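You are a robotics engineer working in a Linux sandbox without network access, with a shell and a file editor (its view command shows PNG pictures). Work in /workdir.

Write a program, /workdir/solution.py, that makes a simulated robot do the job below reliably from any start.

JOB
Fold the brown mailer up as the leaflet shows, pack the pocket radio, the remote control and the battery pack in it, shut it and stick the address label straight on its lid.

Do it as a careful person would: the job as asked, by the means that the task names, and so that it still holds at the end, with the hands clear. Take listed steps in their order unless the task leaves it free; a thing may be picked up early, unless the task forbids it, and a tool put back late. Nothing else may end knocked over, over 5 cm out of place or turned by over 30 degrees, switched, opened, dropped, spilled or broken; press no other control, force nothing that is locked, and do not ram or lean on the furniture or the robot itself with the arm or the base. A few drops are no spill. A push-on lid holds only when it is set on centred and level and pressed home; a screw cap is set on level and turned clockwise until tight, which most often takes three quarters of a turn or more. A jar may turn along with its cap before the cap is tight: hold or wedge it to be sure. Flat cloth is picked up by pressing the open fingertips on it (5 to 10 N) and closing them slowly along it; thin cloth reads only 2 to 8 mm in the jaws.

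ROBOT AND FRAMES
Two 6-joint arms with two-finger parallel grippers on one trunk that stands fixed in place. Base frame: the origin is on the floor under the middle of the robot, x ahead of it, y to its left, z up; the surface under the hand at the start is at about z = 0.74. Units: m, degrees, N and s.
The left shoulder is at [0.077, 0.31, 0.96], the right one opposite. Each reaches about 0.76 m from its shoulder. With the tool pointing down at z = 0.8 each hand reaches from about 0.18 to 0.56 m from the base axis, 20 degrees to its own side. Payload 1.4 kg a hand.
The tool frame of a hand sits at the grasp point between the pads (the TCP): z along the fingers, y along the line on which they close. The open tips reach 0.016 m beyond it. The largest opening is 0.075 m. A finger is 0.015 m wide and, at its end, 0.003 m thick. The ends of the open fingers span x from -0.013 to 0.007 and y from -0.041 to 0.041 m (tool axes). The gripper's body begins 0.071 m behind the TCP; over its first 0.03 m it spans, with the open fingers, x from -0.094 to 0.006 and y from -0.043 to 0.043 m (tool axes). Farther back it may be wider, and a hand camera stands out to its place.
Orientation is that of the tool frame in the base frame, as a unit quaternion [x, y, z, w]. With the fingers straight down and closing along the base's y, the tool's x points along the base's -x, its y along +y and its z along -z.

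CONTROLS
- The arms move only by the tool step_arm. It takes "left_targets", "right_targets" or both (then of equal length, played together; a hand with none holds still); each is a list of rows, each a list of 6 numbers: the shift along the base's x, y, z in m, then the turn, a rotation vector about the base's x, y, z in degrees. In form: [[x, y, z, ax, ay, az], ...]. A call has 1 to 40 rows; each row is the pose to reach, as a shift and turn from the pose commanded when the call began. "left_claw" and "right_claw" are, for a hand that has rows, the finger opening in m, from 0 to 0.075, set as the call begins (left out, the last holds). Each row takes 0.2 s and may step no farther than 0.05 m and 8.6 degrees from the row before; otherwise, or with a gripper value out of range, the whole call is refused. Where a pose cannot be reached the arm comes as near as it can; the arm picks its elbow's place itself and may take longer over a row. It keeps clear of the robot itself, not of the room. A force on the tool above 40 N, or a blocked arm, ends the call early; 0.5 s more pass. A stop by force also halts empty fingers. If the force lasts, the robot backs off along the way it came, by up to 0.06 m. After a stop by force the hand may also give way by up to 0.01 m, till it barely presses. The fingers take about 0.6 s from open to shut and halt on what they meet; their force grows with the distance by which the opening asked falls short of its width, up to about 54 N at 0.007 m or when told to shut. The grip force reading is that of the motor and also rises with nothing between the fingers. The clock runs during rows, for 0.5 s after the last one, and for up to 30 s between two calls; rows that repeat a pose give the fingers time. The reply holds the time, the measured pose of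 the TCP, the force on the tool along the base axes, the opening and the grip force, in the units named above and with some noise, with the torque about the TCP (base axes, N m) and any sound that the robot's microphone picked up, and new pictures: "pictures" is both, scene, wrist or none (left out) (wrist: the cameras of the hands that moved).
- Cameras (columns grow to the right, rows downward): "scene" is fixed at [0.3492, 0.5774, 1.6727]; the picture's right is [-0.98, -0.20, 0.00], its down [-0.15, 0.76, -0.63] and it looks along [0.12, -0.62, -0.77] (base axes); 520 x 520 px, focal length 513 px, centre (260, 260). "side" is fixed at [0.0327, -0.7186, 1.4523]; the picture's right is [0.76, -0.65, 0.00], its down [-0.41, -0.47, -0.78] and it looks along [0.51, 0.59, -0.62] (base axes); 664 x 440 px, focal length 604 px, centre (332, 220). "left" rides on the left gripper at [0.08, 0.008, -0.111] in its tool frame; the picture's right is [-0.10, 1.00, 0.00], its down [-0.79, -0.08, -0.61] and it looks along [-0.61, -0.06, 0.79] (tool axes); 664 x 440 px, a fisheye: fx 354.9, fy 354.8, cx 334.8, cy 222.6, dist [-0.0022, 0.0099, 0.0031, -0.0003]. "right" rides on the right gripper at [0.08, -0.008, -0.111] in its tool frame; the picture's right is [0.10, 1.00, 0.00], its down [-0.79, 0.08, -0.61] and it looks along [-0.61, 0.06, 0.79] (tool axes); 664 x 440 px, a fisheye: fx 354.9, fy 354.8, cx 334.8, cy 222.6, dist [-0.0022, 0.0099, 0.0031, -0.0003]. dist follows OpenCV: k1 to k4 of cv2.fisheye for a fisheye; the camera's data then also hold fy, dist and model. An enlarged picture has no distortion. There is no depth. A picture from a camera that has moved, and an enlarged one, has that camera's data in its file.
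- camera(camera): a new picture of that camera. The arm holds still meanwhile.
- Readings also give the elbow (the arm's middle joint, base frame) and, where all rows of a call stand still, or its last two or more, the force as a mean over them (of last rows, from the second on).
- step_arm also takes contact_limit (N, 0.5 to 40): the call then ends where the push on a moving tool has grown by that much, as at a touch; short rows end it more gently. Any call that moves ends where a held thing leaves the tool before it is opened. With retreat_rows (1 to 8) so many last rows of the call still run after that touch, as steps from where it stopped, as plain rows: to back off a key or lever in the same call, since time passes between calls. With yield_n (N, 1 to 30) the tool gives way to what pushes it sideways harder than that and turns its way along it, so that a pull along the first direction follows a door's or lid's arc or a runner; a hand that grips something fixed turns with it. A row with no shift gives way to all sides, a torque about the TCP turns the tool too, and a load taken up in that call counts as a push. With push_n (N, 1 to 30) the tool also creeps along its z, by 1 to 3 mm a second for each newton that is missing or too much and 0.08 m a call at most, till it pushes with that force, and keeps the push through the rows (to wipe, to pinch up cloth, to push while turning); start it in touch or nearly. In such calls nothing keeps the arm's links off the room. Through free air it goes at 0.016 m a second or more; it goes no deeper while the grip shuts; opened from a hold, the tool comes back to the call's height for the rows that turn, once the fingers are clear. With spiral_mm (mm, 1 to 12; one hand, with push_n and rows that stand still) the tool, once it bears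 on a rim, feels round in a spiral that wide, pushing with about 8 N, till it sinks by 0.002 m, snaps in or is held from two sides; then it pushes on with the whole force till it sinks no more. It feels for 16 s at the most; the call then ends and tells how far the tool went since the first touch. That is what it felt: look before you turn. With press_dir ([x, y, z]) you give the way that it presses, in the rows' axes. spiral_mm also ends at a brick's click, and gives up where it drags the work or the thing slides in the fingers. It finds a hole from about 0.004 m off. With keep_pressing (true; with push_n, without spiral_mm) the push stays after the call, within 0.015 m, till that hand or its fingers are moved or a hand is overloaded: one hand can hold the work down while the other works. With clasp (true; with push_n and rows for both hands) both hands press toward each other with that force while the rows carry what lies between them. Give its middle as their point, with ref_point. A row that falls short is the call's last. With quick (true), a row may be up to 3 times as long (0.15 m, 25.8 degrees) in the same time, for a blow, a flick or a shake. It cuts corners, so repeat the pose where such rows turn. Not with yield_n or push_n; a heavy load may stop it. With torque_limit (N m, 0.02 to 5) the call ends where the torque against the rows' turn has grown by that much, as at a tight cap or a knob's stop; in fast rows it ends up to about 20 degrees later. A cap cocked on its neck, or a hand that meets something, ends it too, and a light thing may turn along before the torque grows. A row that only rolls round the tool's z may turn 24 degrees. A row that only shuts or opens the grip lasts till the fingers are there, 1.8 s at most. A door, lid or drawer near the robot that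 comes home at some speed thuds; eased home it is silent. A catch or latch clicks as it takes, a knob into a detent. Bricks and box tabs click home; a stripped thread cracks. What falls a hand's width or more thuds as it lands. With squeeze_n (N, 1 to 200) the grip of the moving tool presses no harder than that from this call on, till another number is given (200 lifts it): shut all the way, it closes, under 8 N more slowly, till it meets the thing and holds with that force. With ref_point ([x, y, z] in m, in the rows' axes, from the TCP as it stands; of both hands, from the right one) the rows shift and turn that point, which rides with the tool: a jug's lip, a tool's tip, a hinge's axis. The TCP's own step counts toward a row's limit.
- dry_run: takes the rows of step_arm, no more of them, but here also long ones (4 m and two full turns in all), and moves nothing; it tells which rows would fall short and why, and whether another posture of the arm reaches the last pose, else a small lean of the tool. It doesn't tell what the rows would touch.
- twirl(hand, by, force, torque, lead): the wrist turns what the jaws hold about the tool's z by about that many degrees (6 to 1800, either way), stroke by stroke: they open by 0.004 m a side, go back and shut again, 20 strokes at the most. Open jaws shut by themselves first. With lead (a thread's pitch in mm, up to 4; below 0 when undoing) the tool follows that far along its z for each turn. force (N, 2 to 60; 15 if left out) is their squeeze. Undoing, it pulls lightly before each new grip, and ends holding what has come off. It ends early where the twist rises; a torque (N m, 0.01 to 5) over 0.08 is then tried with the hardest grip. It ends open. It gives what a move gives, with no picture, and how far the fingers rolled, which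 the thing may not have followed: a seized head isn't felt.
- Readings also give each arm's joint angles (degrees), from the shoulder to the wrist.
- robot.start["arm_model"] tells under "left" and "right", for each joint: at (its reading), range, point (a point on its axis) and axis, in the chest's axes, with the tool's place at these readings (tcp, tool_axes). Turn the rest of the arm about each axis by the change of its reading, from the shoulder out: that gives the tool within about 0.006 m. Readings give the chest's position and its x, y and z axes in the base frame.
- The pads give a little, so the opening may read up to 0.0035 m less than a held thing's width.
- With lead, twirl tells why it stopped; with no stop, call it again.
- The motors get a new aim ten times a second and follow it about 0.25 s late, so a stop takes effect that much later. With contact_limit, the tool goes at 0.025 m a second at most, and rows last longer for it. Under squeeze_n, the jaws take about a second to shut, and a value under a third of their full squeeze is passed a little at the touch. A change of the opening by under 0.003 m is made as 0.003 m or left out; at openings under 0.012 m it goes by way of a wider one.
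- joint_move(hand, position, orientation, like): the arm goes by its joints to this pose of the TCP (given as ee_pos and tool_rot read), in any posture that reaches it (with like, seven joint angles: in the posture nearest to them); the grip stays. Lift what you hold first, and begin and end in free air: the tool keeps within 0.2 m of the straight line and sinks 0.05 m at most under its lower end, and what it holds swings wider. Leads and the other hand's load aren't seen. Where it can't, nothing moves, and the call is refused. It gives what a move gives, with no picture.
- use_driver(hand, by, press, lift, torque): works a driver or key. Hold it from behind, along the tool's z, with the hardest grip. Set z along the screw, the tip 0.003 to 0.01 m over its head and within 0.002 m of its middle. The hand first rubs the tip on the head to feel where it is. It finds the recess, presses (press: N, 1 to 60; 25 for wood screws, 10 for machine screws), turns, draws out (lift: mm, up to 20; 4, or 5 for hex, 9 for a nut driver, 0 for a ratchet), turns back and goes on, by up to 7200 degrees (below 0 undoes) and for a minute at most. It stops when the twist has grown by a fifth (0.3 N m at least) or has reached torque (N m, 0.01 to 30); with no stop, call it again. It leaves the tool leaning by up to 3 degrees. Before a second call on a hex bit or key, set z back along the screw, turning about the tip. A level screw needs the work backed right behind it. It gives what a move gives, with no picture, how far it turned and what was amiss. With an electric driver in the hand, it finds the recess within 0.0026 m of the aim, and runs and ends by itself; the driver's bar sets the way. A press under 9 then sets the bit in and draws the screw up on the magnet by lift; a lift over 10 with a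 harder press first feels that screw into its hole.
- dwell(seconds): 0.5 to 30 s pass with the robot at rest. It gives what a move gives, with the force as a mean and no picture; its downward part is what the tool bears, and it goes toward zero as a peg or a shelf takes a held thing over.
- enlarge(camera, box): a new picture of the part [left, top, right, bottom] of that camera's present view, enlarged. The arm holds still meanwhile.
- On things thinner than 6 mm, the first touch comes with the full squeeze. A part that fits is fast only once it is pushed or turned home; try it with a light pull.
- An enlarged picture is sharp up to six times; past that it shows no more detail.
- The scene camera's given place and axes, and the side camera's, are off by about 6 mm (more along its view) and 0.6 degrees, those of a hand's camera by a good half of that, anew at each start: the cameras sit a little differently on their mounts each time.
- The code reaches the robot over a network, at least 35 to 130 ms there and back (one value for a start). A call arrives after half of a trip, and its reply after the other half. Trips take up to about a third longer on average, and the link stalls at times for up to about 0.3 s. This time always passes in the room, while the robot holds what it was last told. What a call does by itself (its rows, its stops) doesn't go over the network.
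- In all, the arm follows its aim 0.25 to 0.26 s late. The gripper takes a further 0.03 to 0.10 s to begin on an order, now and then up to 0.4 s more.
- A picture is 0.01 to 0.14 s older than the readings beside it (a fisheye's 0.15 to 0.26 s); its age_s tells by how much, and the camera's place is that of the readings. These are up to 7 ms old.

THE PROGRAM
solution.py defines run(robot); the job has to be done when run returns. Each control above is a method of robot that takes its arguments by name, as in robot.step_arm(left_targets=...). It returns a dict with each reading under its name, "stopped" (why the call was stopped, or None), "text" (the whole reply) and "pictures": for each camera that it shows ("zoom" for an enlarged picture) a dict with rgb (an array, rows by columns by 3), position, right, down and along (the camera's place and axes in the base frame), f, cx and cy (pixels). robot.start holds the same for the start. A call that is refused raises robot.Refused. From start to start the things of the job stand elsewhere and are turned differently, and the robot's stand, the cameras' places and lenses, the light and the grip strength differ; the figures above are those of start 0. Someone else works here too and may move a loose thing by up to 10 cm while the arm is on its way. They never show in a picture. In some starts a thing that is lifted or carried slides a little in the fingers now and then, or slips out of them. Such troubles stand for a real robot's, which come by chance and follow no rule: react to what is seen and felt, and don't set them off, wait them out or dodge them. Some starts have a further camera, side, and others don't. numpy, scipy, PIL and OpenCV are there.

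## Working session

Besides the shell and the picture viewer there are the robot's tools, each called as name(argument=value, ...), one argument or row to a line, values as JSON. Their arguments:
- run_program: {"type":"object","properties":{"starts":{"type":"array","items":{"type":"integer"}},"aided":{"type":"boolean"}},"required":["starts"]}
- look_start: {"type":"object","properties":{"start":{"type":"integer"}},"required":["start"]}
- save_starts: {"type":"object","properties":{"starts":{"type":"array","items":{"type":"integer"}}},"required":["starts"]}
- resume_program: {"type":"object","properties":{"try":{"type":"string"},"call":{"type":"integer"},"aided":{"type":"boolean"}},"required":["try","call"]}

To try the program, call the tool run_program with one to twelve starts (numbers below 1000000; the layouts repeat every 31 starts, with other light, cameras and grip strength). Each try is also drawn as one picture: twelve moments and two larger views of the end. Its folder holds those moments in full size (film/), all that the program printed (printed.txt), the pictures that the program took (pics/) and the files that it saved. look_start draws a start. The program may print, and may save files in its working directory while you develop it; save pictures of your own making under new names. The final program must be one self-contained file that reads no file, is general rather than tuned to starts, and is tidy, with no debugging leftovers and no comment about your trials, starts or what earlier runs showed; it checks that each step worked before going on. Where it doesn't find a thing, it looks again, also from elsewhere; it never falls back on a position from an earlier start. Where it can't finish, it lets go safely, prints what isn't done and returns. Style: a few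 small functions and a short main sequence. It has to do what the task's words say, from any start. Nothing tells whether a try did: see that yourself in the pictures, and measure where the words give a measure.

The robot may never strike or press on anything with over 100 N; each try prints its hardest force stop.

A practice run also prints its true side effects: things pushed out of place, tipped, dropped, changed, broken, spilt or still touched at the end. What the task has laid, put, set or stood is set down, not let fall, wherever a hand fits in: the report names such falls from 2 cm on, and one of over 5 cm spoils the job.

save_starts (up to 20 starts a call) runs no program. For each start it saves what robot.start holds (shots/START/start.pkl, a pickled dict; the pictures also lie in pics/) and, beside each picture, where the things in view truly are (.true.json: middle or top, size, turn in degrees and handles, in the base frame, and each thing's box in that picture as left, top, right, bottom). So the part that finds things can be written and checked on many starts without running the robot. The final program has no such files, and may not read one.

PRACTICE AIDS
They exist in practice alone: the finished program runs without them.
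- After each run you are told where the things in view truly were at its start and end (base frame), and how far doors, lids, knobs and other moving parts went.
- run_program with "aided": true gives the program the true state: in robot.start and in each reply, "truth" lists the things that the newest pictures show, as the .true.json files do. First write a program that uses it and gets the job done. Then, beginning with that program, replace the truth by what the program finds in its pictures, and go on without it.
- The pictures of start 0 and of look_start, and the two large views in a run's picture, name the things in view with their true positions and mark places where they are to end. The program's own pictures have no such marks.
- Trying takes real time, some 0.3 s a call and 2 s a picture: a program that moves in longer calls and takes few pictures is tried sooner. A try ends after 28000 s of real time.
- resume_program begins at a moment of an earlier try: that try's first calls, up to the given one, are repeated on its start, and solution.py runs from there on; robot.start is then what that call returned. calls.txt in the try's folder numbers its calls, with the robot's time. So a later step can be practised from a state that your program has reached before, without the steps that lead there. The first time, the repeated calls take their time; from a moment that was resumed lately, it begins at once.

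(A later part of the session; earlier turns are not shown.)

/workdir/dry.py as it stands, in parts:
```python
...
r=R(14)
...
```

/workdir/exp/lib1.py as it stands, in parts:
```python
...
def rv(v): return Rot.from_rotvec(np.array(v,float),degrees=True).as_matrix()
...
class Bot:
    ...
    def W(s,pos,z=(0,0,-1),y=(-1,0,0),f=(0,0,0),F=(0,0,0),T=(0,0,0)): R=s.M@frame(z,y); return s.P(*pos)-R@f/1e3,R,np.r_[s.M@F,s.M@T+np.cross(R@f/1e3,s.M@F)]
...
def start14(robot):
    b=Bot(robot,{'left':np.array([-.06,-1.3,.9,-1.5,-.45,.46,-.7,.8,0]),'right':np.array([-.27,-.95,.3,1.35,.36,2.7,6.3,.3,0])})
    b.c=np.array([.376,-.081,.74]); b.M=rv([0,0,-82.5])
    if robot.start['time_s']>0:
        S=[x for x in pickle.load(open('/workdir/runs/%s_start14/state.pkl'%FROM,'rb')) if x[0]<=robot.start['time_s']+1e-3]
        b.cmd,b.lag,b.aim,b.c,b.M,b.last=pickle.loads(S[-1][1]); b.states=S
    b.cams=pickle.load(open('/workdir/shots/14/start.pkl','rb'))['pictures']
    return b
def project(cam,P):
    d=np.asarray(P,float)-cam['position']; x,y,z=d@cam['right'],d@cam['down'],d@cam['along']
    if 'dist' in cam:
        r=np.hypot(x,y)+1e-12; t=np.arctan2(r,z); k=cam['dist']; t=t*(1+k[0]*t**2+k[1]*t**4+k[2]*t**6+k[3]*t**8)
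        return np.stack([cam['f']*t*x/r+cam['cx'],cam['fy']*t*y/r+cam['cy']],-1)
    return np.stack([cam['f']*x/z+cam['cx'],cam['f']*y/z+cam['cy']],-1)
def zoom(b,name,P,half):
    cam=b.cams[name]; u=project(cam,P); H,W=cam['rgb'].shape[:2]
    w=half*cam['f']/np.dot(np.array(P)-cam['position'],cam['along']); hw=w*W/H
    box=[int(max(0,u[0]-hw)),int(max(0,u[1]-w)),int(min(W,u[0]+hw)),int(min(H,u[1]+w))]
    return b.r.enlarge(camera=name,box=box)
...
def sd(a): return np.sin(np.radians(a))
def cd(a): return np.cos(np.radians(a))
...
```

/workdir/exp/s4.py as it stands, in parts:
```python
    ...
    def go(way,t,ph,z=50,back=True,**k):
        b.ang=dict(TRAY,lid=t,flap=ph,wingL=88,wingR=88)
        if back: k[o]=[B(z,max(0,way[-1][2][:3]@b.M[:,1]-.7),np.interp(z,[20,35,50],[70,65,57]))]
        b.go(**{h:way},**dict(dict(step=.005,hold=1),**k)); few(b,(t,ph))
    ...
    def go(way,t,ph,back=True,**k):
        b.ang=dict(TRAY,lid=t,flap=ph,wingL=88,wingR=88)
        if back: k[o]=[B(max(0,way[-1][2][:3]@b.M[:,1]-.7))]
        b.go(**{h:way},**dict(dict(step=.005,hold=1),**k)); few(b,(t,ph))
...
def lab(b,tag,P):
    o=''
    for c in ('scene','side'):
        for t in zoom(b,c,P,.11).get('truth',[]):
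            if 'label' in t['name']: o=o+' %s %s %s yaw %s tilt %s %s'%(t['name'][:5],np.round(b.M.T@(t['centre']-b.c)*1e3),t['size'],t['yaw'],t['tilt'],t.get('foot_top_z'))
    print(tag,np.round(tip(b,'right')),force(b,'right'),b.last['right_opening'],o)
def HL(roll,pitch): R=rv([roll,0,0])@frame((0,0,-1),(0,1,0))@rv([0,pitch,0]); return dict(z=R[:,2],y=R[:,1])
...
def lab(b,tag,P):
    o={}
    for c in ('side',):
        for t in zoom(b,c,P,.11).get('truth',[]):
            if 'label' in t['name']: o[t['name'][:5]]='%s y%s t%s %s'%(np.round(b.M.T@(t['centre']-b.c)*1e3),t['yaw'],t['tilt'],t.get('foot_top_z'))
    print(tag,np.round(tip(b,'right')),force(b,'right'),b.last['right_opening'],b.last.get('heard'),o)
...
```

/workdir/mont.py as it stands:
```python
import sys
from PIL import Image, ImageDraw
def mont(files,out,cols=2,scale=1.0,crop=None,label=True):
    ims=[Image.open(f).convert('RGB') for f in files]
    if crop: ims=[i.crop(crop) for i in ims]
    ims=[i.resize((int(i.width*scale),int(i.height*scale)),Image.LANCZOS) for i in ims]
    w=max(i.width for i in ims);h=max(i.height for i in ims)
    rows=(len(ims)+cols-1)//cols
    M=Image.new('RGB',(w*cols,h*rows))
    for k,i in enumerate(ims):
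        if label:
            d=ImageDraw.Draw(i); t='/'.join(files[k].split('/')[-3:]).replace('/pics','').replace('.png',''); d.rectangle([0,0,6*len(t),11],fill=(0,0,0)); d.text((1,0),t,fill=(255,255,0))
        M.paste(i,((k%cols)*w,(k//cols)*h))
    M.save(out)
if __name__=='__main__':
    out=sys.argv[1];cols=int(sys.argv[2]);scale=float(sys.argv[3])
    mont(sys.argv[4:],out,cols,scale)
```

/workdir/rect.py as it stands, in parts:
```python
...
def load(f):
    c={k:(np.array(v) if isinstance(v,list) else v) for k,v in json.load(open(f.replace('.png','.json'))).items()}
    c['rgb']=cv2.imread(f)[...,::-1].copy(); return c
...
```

resume_program(
  try="runs/094_start14",
  call=453,
  aided=true,
)

```text
start 14: the program ran to its end; ended at 576 s after 20 calls; force stops 0; side effects: ml label is still touched; picture: runs/098_start14/film.png
truly, at the start (base frame, m): brown mailer middle [0.376, -0.081, 0.741], turned -82.0 degrees; pocket radio middle [0.334, 0.216, 0.748], turned -82.0 degrees; brown mailer inside top [0.38, -0.08, 0.743], turned -82.0 degrees; remote control middle [0.462, 0.275, 0.748], turned -116.0 degrees; battery pack middle [0.545, 0.192, 0.748], turned -96.0 degrees; address label middle [0.449, -0.428, 0.815], turned -71.0 degrees; brown mailer front wall middle [0.289, -0.093, 0.741], turned to 0.0 degrees (shut 90.0, open 0.0); brown mailer right front ear middle [0.306, -0.21, 0.741], turned to -0.0 degrees (shut 90.0, open 0.0); brown mailer right outer wall middle [0.393, -0.212, 0.741], turned to -0.0 degrees (shut 90.0, open 0.0); brown mailer left front ear middle [0.274, 0.025, 0.741], turned to -0.0 degrees (shut 90.0, open 0.0); brown mailer right wall top middle [0.398, -0.249, 0.741], turned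 to 0.0 degrees (shut 90.0, open 0.0); brown mailer back wall middle [0.463, -0.069, 0.741], turned to -0.0 degrees (shut 90.0, open 0.0); brown mailer left outer wall middle [0.358, 0.05, 0.741], turned to -0.0 degrees (shut 90.0, open 0.0); brown mailer right back ear middle [0.477, -0.187, 0.741], turned to 0.0 degrees (shut 90.0, open 0.0); brown mailer right inner wall middle [0.403, -0.286, 0.741], turned to 0.0 degrees (shut 90.0, open 0.0); brown mailer left wall top middle [0.353, 0.087, 0.741], turned to 0.0 degrees (shut 90.0, open 0.0)
truly, at the end (base frame, m): brown mailer inside top [0.404, -0.009, 0.743], turned -87.0 degrees; battery pack middle [0.566, 0.188, 0.748], turned -98.0 degrees; address label middle [0.411, -0.437, 0.834], turned -72.0 degrees; label feeder middle [0.443, -0.43, 0.788], turned -72.0 degrees; brown mailer left wall top middle [0.394, 0.086, 0.809], turned to 92.1 degrees (shut 90.0, open 0.0); brown mailer left outer wall middle [0.394, 0.089, 0.776], turned to 89.6 degrees (shut 90.0, open 0.0); brown mailer left inner wall middle [0.395, 0.082, 0.776], turned to 87.3 degrees (shut 90.0, open 0.0); brown mailer lid middle [0.4, -0.009, 0.807], turned to 91.4 degrees (shut 90.0, open 0.0); brown mailer back wall middle [0.453, -0.007, 0.776], turned to 91.1 degrees (shut 90.0, open 0.0); duster middle [0.495, -0.672, 0.761], its own corners [[0.571, -0.62, 0.741], [0.575, -0.698, 0.741], [0.419, -0.707, 0.741], [0.524, -0.63, 0.768]], 23% lying open; brown mailer front wall middle [0.345, -0.012, 0.775], turned to 89.3 degrees (shut 90.0, open 0.0); brown mailer right wall top middle [0.405, -0.104, 0.81], turned to 85.4 degrees (shut 90.0, open 0.0); brown mailer right lid wing middle [0.406, -0.097, 0.782], turned to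 89.1 degrees (shut 90.0, open 0.0); brown mailer right inner wall middle [0.404, -0.101, 0.777], turned to 94.0 degrees (shut 90.0, open 0.0); brown mailer right outer wall middle [0.405, -0.108, 0.776], turned to 89.6 degrees (shut 90.0, open 0.0); teal shorts middle [0.589, 0.509, 0.776], its own corners (two of the hem, then the upper outer ends) [[0.539, 0.521, 0.741], [0.545, 0.403, 0.741], [0.655, 0.391, 0.744], [0.677, 0.54, 0.742]], the middle of its top edge [0.609, 0.433, 0.741], 18% lying open
truly, parts that move: brown mailer front wall turns from 90 (shut) to 0 (open) degrees: 0 at the start, 0 to 89.3 on the way, 89.3 at the end; brown mailer right front ear turns from 90 (shut) to 0 (open) degrees: -0 at the start, -0 to 89.5 on the way, 89.5 at the end; brown mailer right outer wall turns from 90 (shut) to 0 (open) degrees: -0 at the start, -0 to 89.6 on the way, 89.6 at the end; brown mailer left front ear turns from 90 (shut) to 0 (open) degrees: -0 at the start, -0 to 89.5 on the way, 89.5 at the end; brown mailer right wall top turns from 90 (shut) to 0 (open) degrees: 0 at the start, 0 to 85.4 on the way, 85.4 at the end; brown mailer back wall turns from 90 (shut) to 0 (open) degrees: -0 at the start, -0 to 91.1 on the way, 91.1 at the end; brown mailer left outer wall turns from 90 (shut) to 0 (open) degrees: -0 at the start, -0 to 89.6 on the way, 89.6 at the end; brown mailer right back ear turns from 90 (shut) to 0 (open) degrees: 0 at the start, 0 to 0 on the way, 0 at the end
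shut [ -1. -34.   6.] [ 0.  1. -1.] 0.0003 click, click {'addre': '[0. 0. 3.] y-71.0 t0 [0.814, 0.823]', 'label': '[  0.  38. -38.] y-71.0 t0 [0.74, 0.815]'}
(8, 0) [  0. -37.   6.] [ 0. -5. -0.] 0.0003 click, click {'addre': '[0. 0. 3.] y-71.0 t0 [0.814, 0.823]', 'label': '[  0.  38. -38.] y-71.0 t0 [0.74, 0.815]'}
(16, 0) [  0. -38.   6.] [ -3. -14.   1.] 0.0003 click, click {'addre': '[0. 0. 4.] y-72.0 t0 [0.814, 0.823]', 'label': '[  1.  37. -38.] y-72.0 t0 [0.74, 0.815]'}
(25, 3) [ -2. -51.   7.] [-0. -8.  1.] 0.0003 click, click {'addre': '[  1. -13.   4.] y-74.0 t0 [0.814, 0.823]', 'label': '[  2.  25. -38.] y-74.0 t0 [0.74, 0.815]'}
(35, 10) [ -2. -62.   8.] [-1. -9.  2.] 0.0003 click, click {'addre': '[  0. -24.   4.] y-74.0 t0 [0.814, 0.824]', 'label': '[  2.  13. -38.] y-74.0 t0 [0.74, 0.815]'}
(40, 40) [ -4. -78.  13.] [-2. -6.  8.] 0.0003 click, click {'addre': '[ -1. -41.   6.] y-74.0 t1 [0.814, 0.828]', 'label': '[  1.  -3. -37.] y-74.0 t1 [0.74, 0.816]'}
(30, 80) [ -7. -74.  30.] [-2. -6. 14.] 0.0003 click, click {'addre': '[ -4. -39.  19.] y-72.0 t7 [0.821, 0.847]', 'label': '[ -0.  -6. -27.] y-72.0 t7 [0.74, 0.835]'}
```

```bash
cd /workdir; python3 - <<'EOF'
from PIL import Image
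fs=['runs/097_start14/pics/535_zoom.png','runs/097_start14/pics/541_zoom.png','runs/097_start14/pics/554_zoom.png','runs/097_start14/pics/555_right.png']
bx=[(270,160,450,380),(290,160,470,380),(250,130,430,350),(250,50,430,270)]
o=Image.new('RGB',(720*2,880*1))
o=Image.new('RGB',(1440,440*4//2+0))
o=Image.new('RGB',(540*3,660))
for i,(f,b) in enumerate(zip(fs[:2]+fs[3:],bx[:2]+bx[3:])):
    o.paste(Image.open(f).crop(b).resize((540,660),Image.LANCZOS),(540*i,0))
o.save('v/a.png')
EOF
python3 - <<'EOF'
import json,glob
for f in sorted(glob.glob('/workdir/shots/14/pics/*.true.json')):
    d=json.load(open(f))
    for t in (d if isinstance(d,list) else d.get('things',d.values())):
        if 'label' in str(t): print(f[-20:],t)
EOF
```

```text
s/000_left.true.json {'name': 'address label', 'centre': [0.449, -0.428, 0.815], 'size': [0.1, 0.091, 0.0], 'yaw': -71.0, 'tilt': 0, 'foot_top_z': [0.814, 0.816], 'box': [-74, 263, -55, 292]}
/000_right.true.json {'name': 'address label', 'centre': [0.449, -0.428, 0.815], 'size': [0.1, 0.091, 0.0], 'yaw': -71.0, 'tilt': 0, 'foot_top_z': [0.814, 0.816], 'box': [33, 166, 120, 250]}
/000_scene.true.json {'name': 'address label', 'centre': [0.449, -0.428, 0.815], 'size': [0.1, 0.091, 0.0], 'yaw': -71.0, 'tilt': 0, 'foot_top_z': [0.814, 0.816], 'box': [260, 406, 367, 508]}
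s/000_side.true.json {'name': 'address label', 'centre': [0.449, -0.428, 0.815], 'size': [0.1, 0.091, 0.0], 'yaw': -71.0, 'tilt': 0, 'foot_top_z': [0.814, 0.816], 'box': [389, 132, 400, 146]}
```

View /workdir/v/a.png

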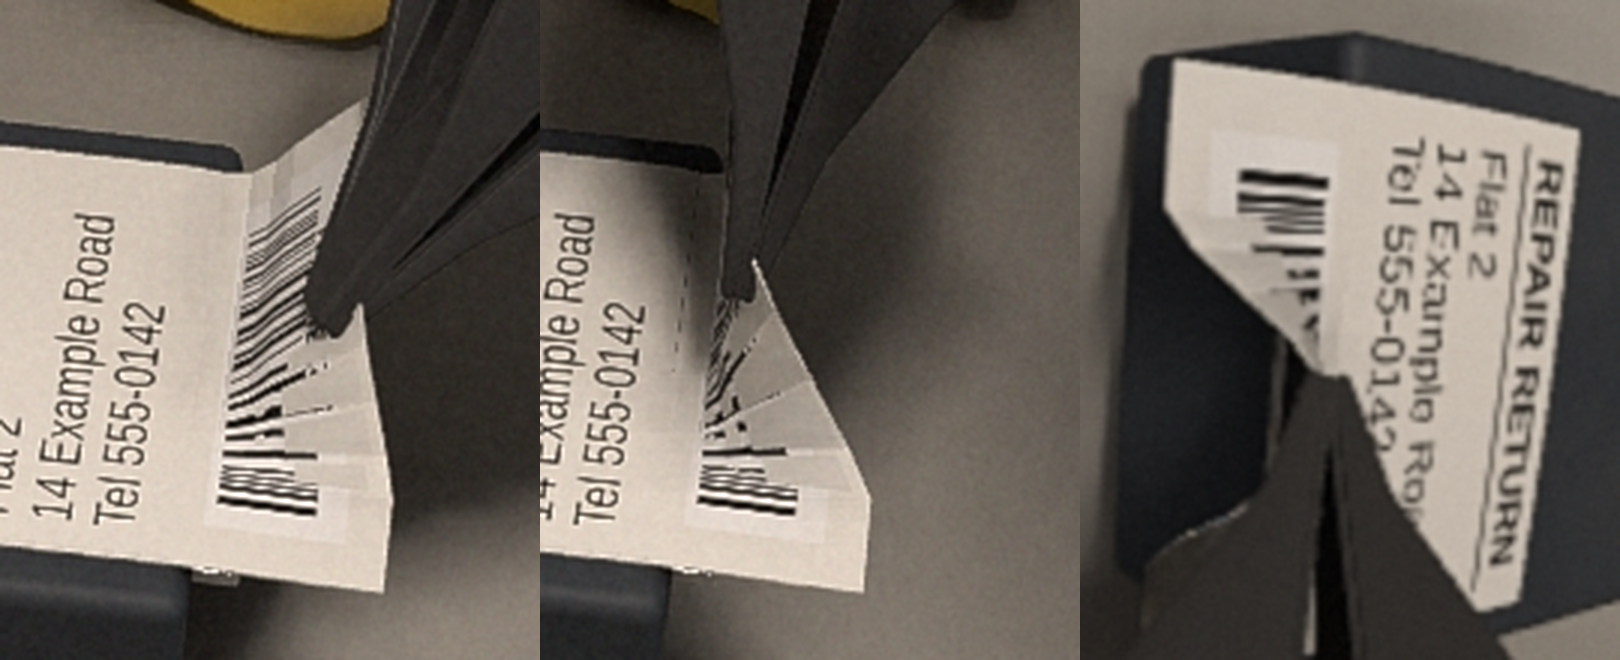

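```bash
cd /workdir; cat >> exp/s4.py <<'EOF'
def pick_label(b,roll=82,pitch=10):
    b.c=np.array([.449,-.428,.815]); b.M=rv([0,0,-71]); W=b.W; H=HL(roll,pitch)
    P=lambda s=0,z=0,r=roll,d=13:W((0,-15-s-d*sd(r),d*cd(r)+z),**HL(r,pitch))
    b.go(right=[W((-40,-60,110),**HL(40,20)),W((0,-55,40),**H),W((0,-55,4),**H)],right_claw=.026)
    b.go(right=[P()],step=.008)
    b.go(right=[P()],right_claw=0,squeeze_n=200,hold=4); lab(b,'shut',b.c)
    for s,z in ((3,6),(6,14),(9,24),(14,40),(20,60)):
        b.go(right=[P(s,z)],step=.003,turn=4,hold=2); lab(b,(s,z),b.c+[0,0,.02])
    b.r.camera(camera='right')
EOF
cat > exp/e47.py <<'EOF'
FROM='094'
def run(robot):
    b=start14(robot)
    b.go(right=[b.W((150,-40,230),z=(0,.2,-1),y=(-1,0,0)),b.W((270,-20,200),**HL(25,20))],right_claw=.026)
    pick_label(b)
EOF
./mk e47; cat dry.py
```

```text
dry ok 16 calls
"""offline dry run of solution.py with an ideal arm (reach / row-size check)"""
import sys,pickle,runpy,io,contextlib,numpy as np,os
from scipy.spatial.transform import Rotation as Rot
class R:
    Refused=RuntimeError
    def __init__(s,n):
        s.start=pickle.load(open(f'/workdir/shots/{n}/start.pkl','rb')); s.st={k:v for k,v in s.start.items() if k!='pictures'}; s.n=0
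    def step_arm(s,**k):
        s.n+=1
        for h in('left','right'):
            if h+'_targets' in k:
                T=np.array([[0]*6]+k[h+'_targets']); d=np.linalg.norm(np.diff(T[:,:3],axis=0),axis=1).max()
                r=Rot.from_rotvec(T[:,3:],degrees=True); a=np.degrees((r[1:]*r[:-1].inv()).magnitude()).max()
                assert d<=.05 and a<=8.6,(d,a)
                s.st[h+'_ee_pos']=np.array(s.st[h+'_ee_pos'])+T[-1,:3]; s.st[h+'_tool_rot']=(r[-1]*Rot.from_quat(s.st[h+'_tool_rot'])).as_quat()
        return dict(s.st,pictures=s.start['pictures'])
    def check(s,b,P,kw):
        import coll,inspect
        from scipy.spatial import cKDTree
        s.w=getattr(s,'w',None) or {h:s.st[h+'_opening']*1e3 for h in('left','right')}
        for h in s.w: s.w[h]=kw.get(h+'_claw',s.w[h]/1e3)*1e3
        if not hasattr(b,'ang'): return
        best={}; n=len(next(iter(P.values())))
        for i in range(n):
            A=b.ang(i/max(1,n-1)) if callable(b.ang) else b.ang
            if i==0 or callable(b.ang): T=coll.trees(A)
            G={h:coll.armpts(h,*(P[h][i] if h in P else b.aim[h])[:2],max(s.w[h],3)) for h in s.w}
            for h in P:
                for nm,g,lim in zip(('fing','hand','arm'),G[h],(2,12,15)):
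                    g=(g-b.c*1e3)@b.M; d=coll.clear(T,g); d['table']=round(g[:,2].min())
                    for k,v in d.items():
                        if v<=lim: best[h[0]+nm+':'+k]=min(best.get(h[0]+nm+':'+k,(99,)),(v,i))
            v=round(cKDTree(np.vstack(G['left'])).query(np.vstack(G['right']),distance_upper_bound=40)[0].min(),0)
            if v<35: best['LR']=min(best.get('LR',(99,)),(v,i))
        f=[x for x in inspect.stack() if x.function not in('check','go','<lambda>')][0]
        if best: print(f.function,f.lineno,'n=%d'%n,' '.join('%s=%d@%d'%(k,*v) for k,v in best.items()),file=sys.stderr)
    def __getattr__(s,n):
        if n=='w': raise AttributeError
        return s.ga(n)
    def ga(s,n):
        def f(**k): s.n+=1; return dict(s.st,pictures=dict(s.start['pictures'],zoom=s.start['pictures']['side']))
        return f
sys.path.insert(0,'/workdir'); os.makedirs('/tmp/dry',exist_ok=True); os.chdir('/tmp/dry')
r=R(14)
if len(sys.argv)>1:
    import re
    F=re.findall(r"FROM='(\d+)'",open('/workdir/solution.py').read())[-1]
    t=[float(l.split()[1]) for l in open(f'/workdir/runs/{F}_start14/calls.txt') if l.split()[0]==sys.argv[1]][0]+.06
    S=[x for x in pickle.load(open(f'/workdir/runs/{F}_start14/state.pkl','rb')) if x[0]<=t]
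    r.st.update(pickle.loads(S[-1][1])[5]); r.st.pop('truth',0); r.start.update(r.st); r.start['time_s']=t
with contextlib.redirect_stdout(io.StringIO()): runpy.run_path('/workdir/solution.py')['run'](r)
print('dry ok',r.n,'calls')
```

run_program(
  starts=[14],
  aided=true,
)

```text
start 14: the program ran to its end; ended at 21 s after 16 calls; force stops 0; side effects: ml label is still touched; picture: runs/099_start14/film.png
truly, at the start (base frame, m): brown mailer middle [0.376, -0.081, 0.741], turned -82.0 degrees; pocket radio middle [0.334, 0.216, 0.748], turned -82.0 degrees; brown mailer inside top [0.38, -0.08, 0.743], turned -82.0 degrees; remote control middle [0.462, 0.275, 0.748], turned -116.0 degrees; battery pack middle [0.545, 0.192, 0.748], turned -96.0 degrees; address label middle [0.449, -0.428, 0.815], turned -71.0 degrees; brown mailer front wall middle [0.289, -0.093, 0.741], turned to 0.0 degrees (shut 90.0, open 0.0); brown mailer right front ear middle [0.306, -0.21, 0.741], turned to -0.0 degrees (shut 90.0, open 0.0); brown mailer right outer wall middle [0.393, -0.212, 0.741], turned to -0.0 degrees (shut 90.0, open 0.0); brown mailer left front ear middle [0.274, 0.025, 0.741], turned to -0.0 degrees (shut 90.0, open 0.0); brown mailer right wall top middle [0.398, -0.249, 0.741], turned to 0.0 degrees (shut 90.0, open 0.0); brown mailer back wall middle [0.463, -0.069, 0.741], turned to -0.0 degrees (shut 90.0, open 0.0); brown mailer left outer wall middle [0.358, 0.05, 0.741], turned to -0.0 degrees (shut 90.0, open 0.0); brown mailer right back ear middle [0.477, -0.187, 0.741], turned to 0.0 degrees (shut 90.0, open 0.0); brown mailer right inner wall middle [0.403, -0.286, 0.741], turned to 0.0 degrees (shut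 90.0, open 0.0); brown mailer left wall top middle [0.353, 0.087, 0.741], turned to 0.0 degrees (shut 90.0, open 0.0)
truly, at the end (base frame, m): brown mailer middle [0.376, -0.081, 0.741], turned -82.0 degrees; pocket radio middle [0.334, 0.216, 0.748], turned -82.0 degrees; brown mailer inside top [0.38, -0.08, 0.743], turned -82.0 degrees; remote control middle [0.462, 0.275, 0.748], turned -116.0 degrees; battery pack middle [0.545, 0.192, 0.748], turned -96.0 degrees; address label middle [0.432, -0.431, 0.826], turned -75.0 degrees; label feeder middle [0.465, -0.422, 0.782], turned -75.0 degrees; brown mailer right inner wall middle [0.403, -0.286, 0.741], turned to 0.0 degrees (shut 90.0, open 0.0); brown mailer right wall top middle [0.398, -0.249, 0.741], turned to 0.0 degrees (shut 90.0, open 0.0); brown mailer right outer wall middle [0.393, -0.212, 0.741], turned to -0.0 degrees (shut 90.0, open 0.0); duster middle [0.495, -0.672, 0.761], its own corners [[0.571, -0.62, 0.741], [0.575, -0.698, 0.741], [0.419, -0.707, 0.741], [0.524, -0.63, 0.768]], 23% lying open; brown mailer right front ear middle [0.306, -0.21, 0.741], turned to -0.0 degrees (shut 90.0, open 0.0); brown mailer right back ear middle [0.477, -0.187, 0.741], turned to 0.0 degrees (shut 90.0, open 0.0); brown mailer right lid wing middle [0.563, -0.169, 0.741], turned to 0.0 degrees (shut 90.0, open 0.0); teal shorts middle [0.589, 0.509, 0.776], its own corners (two of the hem, then the upper outer ends) [[0.539, 0.521, 0.741], [0.545, 0.403, 0.741], [0.655, 0.391, 0.744], [0.677, 0.54, 0.742]], the middle of its top edge [0.609, 0.433, 0.741], 18% lying open; brown mailer front wall middle [0.289, -0.093, 0.741], turned to 0.0 degrees (shut 90.0, open 0.0)
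truly, parts that move: brown mailer front wall turns from 90 (shut) to 0 (open) degrees: 0 at the start, 0 to 0 on the way, 0 at the end; brown mailer right front ear turns from 90 (shut) to 0 (open) degrees: -0 at the start, -0 to -0 on the way, -0 at the end; brown mailer right outer wall turns from 90 (shut) to 0 (open) degrees: -0 at the start, -0 to -0 on the way, -0 at the end; brown mailer left front ear turns from 90 (shut) to 0 (open) degrees: -0 at the start, -0 to -0 on the way, -0 at the end; brown mailer right wall top turns from 90 (shut) to 0 (open) degrees: 0 at the start, 0 to 0 on the way, 0 at the end; brown mailer back wall turns from 90 (shut) to 0 (open) degrees: -0 at the start, -0 to -0 on the way, -0 at the end; brown mailer left outer wall turns from 90 (shut) to 0 (open) degrees: -0 at the start, -0 to -0 on the way, -0 at the end; brown mailer right back ear turns from 90 (shut) to 0 (open) degrees: 0 at the start, 0 to 0 on the way, 0 at the end
shut [  1. -27.   3.] [-1. -1. -4.] 0.0003 None {'addre': '[0. 0. 2.] y-71.0 t0 [0.814, 0.819]', 'label': '[  0.  38. -38.] y-71.0 t0 [0.74, 0.815]'}
(3, 6) [  2. -29.   3.] [-2. -5. -3.] 0.0003 None {'addre': '[0. 0. 2.] y-71.0 t0 [0.814, 0.82]', 'label': '[  0.  38. -38.] y-71.0 t0 [0.74, 0.815]'}
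(6, 14) [  1. -30.   4.] [-1. -6.  2.] 0.0003 None {'addre': '[-0. -1.  2.] y-72.0 t0 [0.814, 0.821]', 'label': '[  0.  37. -38.] y-72.0 t0 [0.74, 0.815]'}
(9, 24) [ -0. -31.   4.] [-1. -8.  5.] 0.0003 None {'addre': '[-2. -2.  3.] y-73.0 t0 [0.814, 0.821]', 'label': '[ -0.  36. -38.] y-73.0 t0 [0.74, 0.815]'}
(14, 40) [ -3. -38.   6.] [ 2. -5. 12.] 0.0003 None {'addre': '[-3. -9.  3.] y-74.0 t0 [0.814, 0.823]', 'label': '[ -1.  29. -38.] y-74.0 t0 [0.74, 0.815]'}
(20, 60) [ -4. -47.  15.] [ 3. -3. 16.] 0.0003 None {'addre': '[ -3. -17.  11.] y-75.0 t5 [0.819, 0.833]', 'label': '[ -0.  17. -33.] y-75.0 t5 [0.74, 0.824]'}
```

```bash
cd /workdir; cat > exp/e47.py <<'EOF'
FROM='094'
def wz(b,P,half):
    cam=b.r.camera(camera='right')['pictures']['right']; u=project(cam,P); w=half*cam['f']/np.linalg.norm(P-cam['position'])
    b.r.enlarge(camera='right',box=[int(u[0]-w*1.5),int(u[1]-w),int(u[0]+w*1.5),int(u[1]+w)])
def run(robot):
    b=start14(robot)
    b.go(right=[b.W((150,-40,230),z=(0,.2,-1),y=(-1,0,0)),b.W((270,-20,200),**HL(25,20))],right_claw=.075)
    b.c=np.array([.449,-.428,.815]); b.M=rv([0,0,-71]); W=b.W
    zoom(b,'scene',b.c,.08); zoom(b,'side',b.c,.08)
    b.go(right=[W((-40,-70,110),**HL(40,20)),W((-30,-75,30),**HL(82,10)),W((-30,-75,-12),**HL(88,10))]); wz(b,b.P(-10,-20,-5),.055); wz(b,b.P(-45,-15,-3),.025)
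EOF
./mk e47
```

```text
dry ok 8 calls
```

run_program(
  starts=[14],
  aided=true,
)

```text
start 14: the program ran to its end; ended at 9 s after 8 calls; force stops 0; side effects: none; picture: runs/100_start14/film.png
truly, at the start (base frame, m): brown mailer middle [0.376, -0.081, 0.741], turned -82.0 degrees; pocket radio middle [0.334, 0.216, 0.748], turned -82.0 degrees; brown mailer inside top [0.38, -0.08, 0.743], turned -82.0 degrees; remote control middle [0.462, 0.275, 0.748], turned -116.0 degrees; battery pack middle [0.545, 0.192, 0.748], turned -96.0 degrees; address label middle [0.449, -0.428, 0.815], turned -71.0 degrees; brown mailer front wall middle [0.289, -0.093, 0.741], turned to 0.0 degrees (shut 90.0, open 0.0); brown mailer right front ear middle [0.306, -0.21, 0.741], turned to -0.0 degrees (shut 90.0, open 0.0); brown mailer right outer wall middle [0.393, -0.212, 0.741], turned to -0.0 degrees (shut 90.0, open 0.0); brown mailer left front ear middle [0.274, 0.025, 0.741], turned to -0.0 degrees (shut 90.0, open 0.0); brown mailer right wall top middle [0.398, -0.249, 0.741], turned to 0.0 degrees (shut 90.0, open 0.0); brown mailer back wall middle [0.463, -0.069, 0.741], turned to -0.0 degrees (shut 90.0, open 0.0); brown mailer left outer wall middle [0.358, 0.05, 0.741], turned to -0.0 degrees (shut 90.0, open 0.0); brown mailer right back ear middle [0.477, -0.187, 0.741], turned to 0.0 degrees (shut 90.0, open 0.0); brown mailer right inner wall middle [0.403, -0.286, 0.741], turned to 0.0 degrees (shut 90.0, open 0.0); brown mailer left wall top middle [0.353, 0.087, 0.741], turned to 0.0 degrees (shut 90.0, open 0.0)
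truly, at the end (base frame, m): brown mailer middle [0.376, -0.081, 0.741], turned -82.0 degrees; pocket radio middle [0.334, 0.216, 0.748], turned -82.0 degrees; brown mailer inside top [0.38, -0.08, 0.743], turned -82.0 degrees; remote control middle [0.462, 0.275, 0.748], turned -116.0 degrees; battery pack middle [0.545, 0.192, 0.748], turned -96.0 degrees; address label middle [0.449, -0.428, 0.815], turned -71.0 degrees; label feeder middle [0.485, -0.416, 0.777], turned -71.0 degrees; brown mailer right inner wall middle [0.403, -0.286, 0.741], turned to 0.0 degrees (shut 90.0, open 0.0); brown mailer right wall top middle [0.398, -0.249, 0.741], turned to 0.0 degrees (shut 90.0, open 0.0); brown mailer right front ear middle [0.306, -0.21, 0.741], turned to -0.0 degrees (shut 90.0, open 0.0); brown mailer right outer wall middle [0.393, -0.212, 0.741], turned to -0.0 degrees (shut 90.0, open 0.0); brown mailer right back ear middle [0.477, -0.187, 0.741], turned to 0.0 degrees (shut 90.0, open 0.0); duster middle [0.495, -0.672, 0.761], its own corners [[0.571, -0.62, 0.741], [0.575, -0.698, 0.741], [0.419, -0.707, 0.741], [0.524, -0.63, 0.768]], 23% lying open; brown mailer front wall middle [0.289, -0.093, 0.741], turned to 0.0 degrees (shut 90.0, open 0.0); brown mailer right lid wing middle [0.563, -0.169, 0.741], turned to 0.0 degrees (shut 90.0, open 0.0); teal shorts middle [0.589, 0.509, 0.776], its own corners (two of the hem, then the upper outer ends) [[0.539, 0.521, 0.741], [0.545, 0.403, 0.741], [0.655, 0.391, 0.744], [0.677, 0.54, 0.742]], the middle of its top edge [0.609, 0.433, 0.741], 18% lying open
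truly, parts that move: brown mailer front wall turns from 90 (shut) to 0 (open) degrees: 0 at the start, 0 to 0 on the way, 0 at the end; brown mailer right front ear turns from 90 (shut) to 0 (open) degrees: -0 at the start, -0 to -0 on the way, -0 at the end; brown mailer right outer wall turns from 90 (shut) to 0 (open) degrees: -0 at the start, -0 to -0 on the way, -0 at the end; brown mailer left front ear turns from 90 (shut) to 0 (open) degrees: -0 at the start, -0 to -0 on the way, -0 at the end; brown mailer right wall top turns from 90 (shut) to 0 (open) degrees: 0 at the start, 0 to 0 on the way, 0 at the end; brown mailer back wall turns from 90 (shut) to 0 (open) degrees: -0 at the start, -0 to -0 on the way, -0 at the end; brown mailer left outer wall turns from 90 (shut) to 0 (open) degrees: -0 at the start, -0 to -0 on the way, -0 at the end; brown mailer right back ear turns from 90 (shut) to 0 (open) degrees: 0 at the start, 0 to 0 on the way, 0 at the end
```

```bash
cd /workdir; python3 mont.py v/a.png 2 1.2 runs/100_start14/pics/*zoom.png
```

```text
(no output)
```

View /workdir/v/a.png

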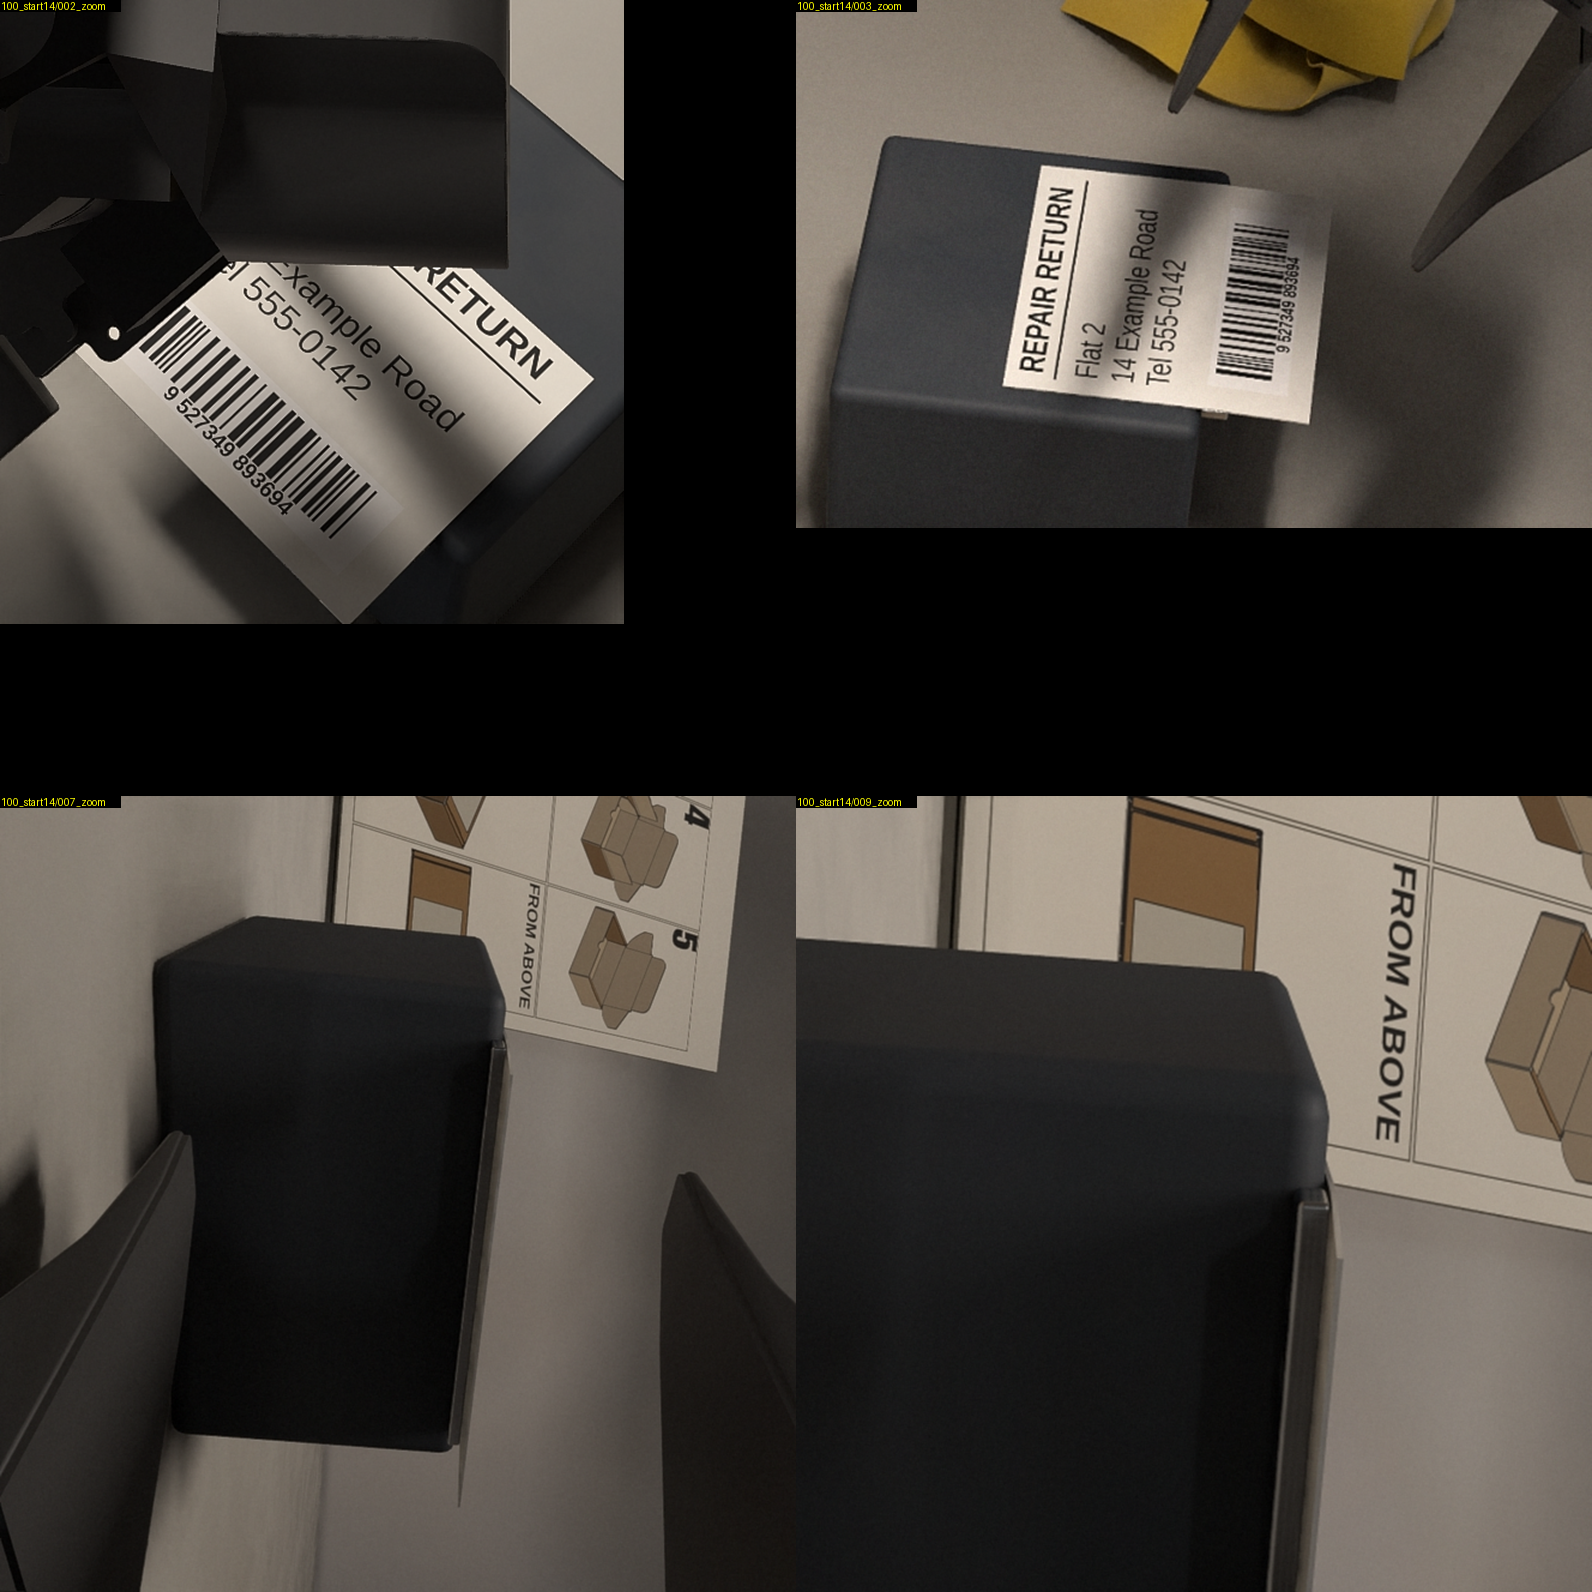

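```bash
cd /workdir; cat >> exp/s4.py <<'EOF'
def pick_label(b,roll=75,pitch=0,X=-42):
    b.c=np.array([.449,-.428,.815]); b.M=rv([0,0,-71]); W=b.W; H=HL(roll,pitch)
    P=lambda r=roll,F=(0,0,0),d=21:W((X,-13-d*sd(r),d*cd(r)),F=F,**HL(r,pitch if r>50 else 15))
    b.go(right=[W((-60,-60,110),**HL(40,20)),W((X,-55,40),**H),W((X,-55,6),**H)],right_claw=.026)
    b.go(right=[P()],step=.008)
    b.go(right=[P()],right_claw=0,squeeze_n=200,hold=4); lab(b,'shut',b.c)
    for r,F in ((40,(0,0,0)),(12,(0,0,4)),(12,(0,0,10)),(12,(6,0,7)),(12,(0,6,7))):
        b.go(right=[P(r,F)],step=.003,turn=4,hold=6); lab(b,(r,F),b.c+[0,0,.02])
    b.go(right=[P(12)],hold=3); b.go(right=[P(12)],hold=3,right_claw=.02); lab(b,'open',b.c+[0,0,.02])
    b.go(right=[P(12,d=60)],step=.004,hold=3); lab(b,'away',b.c+[0,0,.02])
EOF
cat > exp/e47.py <<'EOF'
FROM='094'
def run(robot):
    b=start14(robot)
    b.go(right=[b.W((150,-40,230),z=(0,.2,-1),y=(-1,0,0)),b.W((270,-20,200),**HL(25,20))],right_claw=.026)
    pick_label(b)
EOF
./mk e47
```

```text
dry ok 20 calls
```

run_program(
  starts=[14],
  aided=true,
)

```text
start 14: the program ran to its end; ended at 32 s after 20 calls; force stops 0; side effects: none; picture: runs/101_start14/film.png
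truly, at the start (base frame, m): brown mailer middle [0.376, -0.081, 0.741], turned -82.0 degrees; pocket radio middle [0.334, 0.216, 0.748], turned -82.0 degrees; brown mailer inside top [0.38, -0.08, 0.743], turned -82.0 degrees; remote control middle [0.462, 0.275, 0.748], turned -116.0 degrees; battery pack middle [0.545, 0.192, 0.748], turned -96.0 degrees; address label middle [0.449, -0.428, 0.815], turned -71.0 degrees; brown mailer front wall middle [0.289, -0.093, 0.741], turned to 0.0 degrees (shut 90.0, open 0.0); brown mailer right front ear middle [0.306, -0.21, 0.741], turned to -0.0 degrees (shut 90.0, open 0.0); brown mailer right outer wall middle [0.393, -0.212, 0.741], turned to -0.0 degrees (shut 90.0, open 0.0); brown mailer left front ear middle [0.274, 0.025, 0.741], turned to -0.0 degrees (shut 90.0, open 0.0); brown mailer right wall top middle [0.398, -0.249, 0.741], turned to 0.0 degrees (shut 90.0, open 0.0); brown mailer back wall middle [0.463, -0.069, 0.741], turned to -0.0 degrees (shut 90.0, open 0.0); brown mailer left outer wall middle [0.358, 0.05, 0.741], turned to -0.0 degrees (shut 90.0, open 0.0); brown mailer right back ear middle [0.477, -0.187, 0.741], turned to 0.0 degrees (shut 90.0, open 0.0); brown mailer right inner wall middle [0.403, -0.286, 0.741], turned to 0.0 degrees (shut 90.0, open 0.0); brown mailer left wall top middle [0.353, 0.087, 0.741], turned to 0.0 degrees (shut 90.0, open 0.0)
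truly, at the end (base frame, m): brown mailer middle [0.376, -0.081, 0.741], turned -82.0 degrees; pocket radio middle [0.334, 0.216, 0.748], turned -82.0 degrees; brown mailer inside top [0.38, -0.08, 0.743], turned -82.0 degrees; remote control middle [0.462, 0.275, 0.748], turned -116.0 degrees; battery pack middle [0.545, 0.192, 0.748], turned -96.0 degrees; address label middle [0.46, -0.425, 0.815], turned -71.0 degrees; label feeder middle [0.485, -0.416, 0.777], turned -71.0 degrees; brown mailer right inner wall middle [0.403, -0.286, 0.741], turned to 0.0 degrees (shut 90.0, open 0.0); brown mailer right wall top middle [0.398, -0.249, 0.741], turned to 0.0 degrees (shut 90.0, open 0.0); brown mailer right outer wall middle [0.393, -0.212, 0.741], turned to -0.0 degrees (shut 90.0, open 0.0); brown mailer right front ear middle [0.306, -0.21, 0.741], turned to -0.0 degrees (shut 90.0, open 0.0); brown mailer right back ear middle [0.477, -0.187, 0.741], turned to 0.0 degrees (shut 90.0, open 0.0); duster middle [0.495, -0.672, 0.761], its own corners [[0.571, -0.62, 0.741], [0.575, -0.698, 0.741], [0.419, -0.707, 0.741], [0.524, -0.63, 0.768]], 23% lying open; brown mailer right lid wing middle [0.563, -0.169, 0.741], turned to 0.0 degrees (shut 90.0, open 0.0); brown mailer front wall middle [0.289, -0.093, 0.741], turned to 0.0 degrees (shut 90.0, open 0.0); brown mailer back wall middle [0.463, -0.069, 0.741], turned to -0.0 degrees (shut 90.0, open 0.0)
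truly, parts that move: brown mailer front wall turns from 90 (shut) to 0 (open) degrees: 0 at the start, 0 to 0 on the way, 0 at the end; brown mailer right front ear turns from 90 (shut) to 0 (open) degrees: -0 at the start, -0 to -0 on the way, -0 at the end; brown mailer right outer wall turns from 90 (shut) to 0 (open) degrees: -0 at the start, -0 to -0 on the way, -0 at the end; brown mailer left front ear turns from 90 (shut) to 0 (open) degrees: -0 at the start, -0 to -0 on the way, -0 at the end; brown mailer right wall top turns from 90 (shut) to 0 (open) degrees: 0 at the start, 0 to 0 on the way, 0 at the end; brown mailer back wall turns from 90 (shut) to 0 (open) degrees: -0 at the start, -0 to -0 on the way, -0 at the end; brown mailer left outer wall turns from 90 (shut) to 0 (open) degrees: -0 at the start, -0 to -0 on the way, -0 at the end; brown mailer right back ear turns from 90 (shut) to 0 (open) degrees: 0 at the start, 0 to 0 on the way, 0 at the end
shut [-41. -32.   6.] [-1. -1. -2.] 0.0 None {'addre': '[0. 0. 4.] y-71.0 t0 [0.814, 0.823]', 'label': '[  0.  38. -38.] y-71.0 t0 [0.74, 0.815]'}
(40, (0, 0, 0)) [-41. -27.  18.] [-1.  1. -2.] 0.0 None {'addre': '[ 2.  6. 14.] y-71.0 t0 [0.815, 0.843]', 'label': '[  0.  38. -38.] y-71.0 t0 [0.74, 0.815]'}
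(12, (0, 0, 4)) [-42. -19.  29.] [-1.  2. -0.] 0.0 None {'addre': '[ 2.  6. 19.] y-71.0 t12 [0.814, 0.853]', 'label': '[  0.  38. -38.] y-71.0 t0 [0.74, 0.815]'}
(12, (0, 0, 10)) [-46.  -7.  37.] [ 1. -0.  3.] 0.0 None {'addre': '[-3. 20. 23.] y-70.0 t19 [0.815, 0.861]', 'label': '[  0.  38. -38.] y-71.0 t0 [0.74, 0.815]'}
(12, (6, 0, 7)) [-21.  -7.  32.] [ 1. -1.  2.] 0.0 None {'addre': '[22. 19. 20.] y-72.0 t16 [0.815, 0.856]', 'label': '[  0.  38. -38.] y-71.0 t0 [0.74, 0.815]'}
(12, (0, 6, 7)) [-42.  12.  43.] [0. 0. 1.] 0.0 None {'addre': '[ 3. 39. 25.] y-71.0 t24 [0.815, 0.865]', 'label': '[  0.  38. -38.] y-71.0 t0 [0.74, 0.815]'}
open [-41. -13.  21.] [-0. -1.  0.] 0.0199 None {'addre': '[ 3. 17. 13.] y-71.0 t0 [0.815, 0.841]', 'label': '[  0.  38. -38.] y-71.0 t0 [0.74, 0.815]'}
away [-43. -26.  58.] [ 0. -1.  1.] 0.0199 None {'addre': '[ 1. 11.  0.] y-71.0 t0 [0.815, 0.816]', 'label': '[  0.  38. -38.] y-71.0 t0 [0.74, 0.815]'}
```

```bash
cd /workdir; python3 mont.py v/a.png 4 0.7 runs/101_start14/pics/*zoom.png
```

```text
(no output)
```

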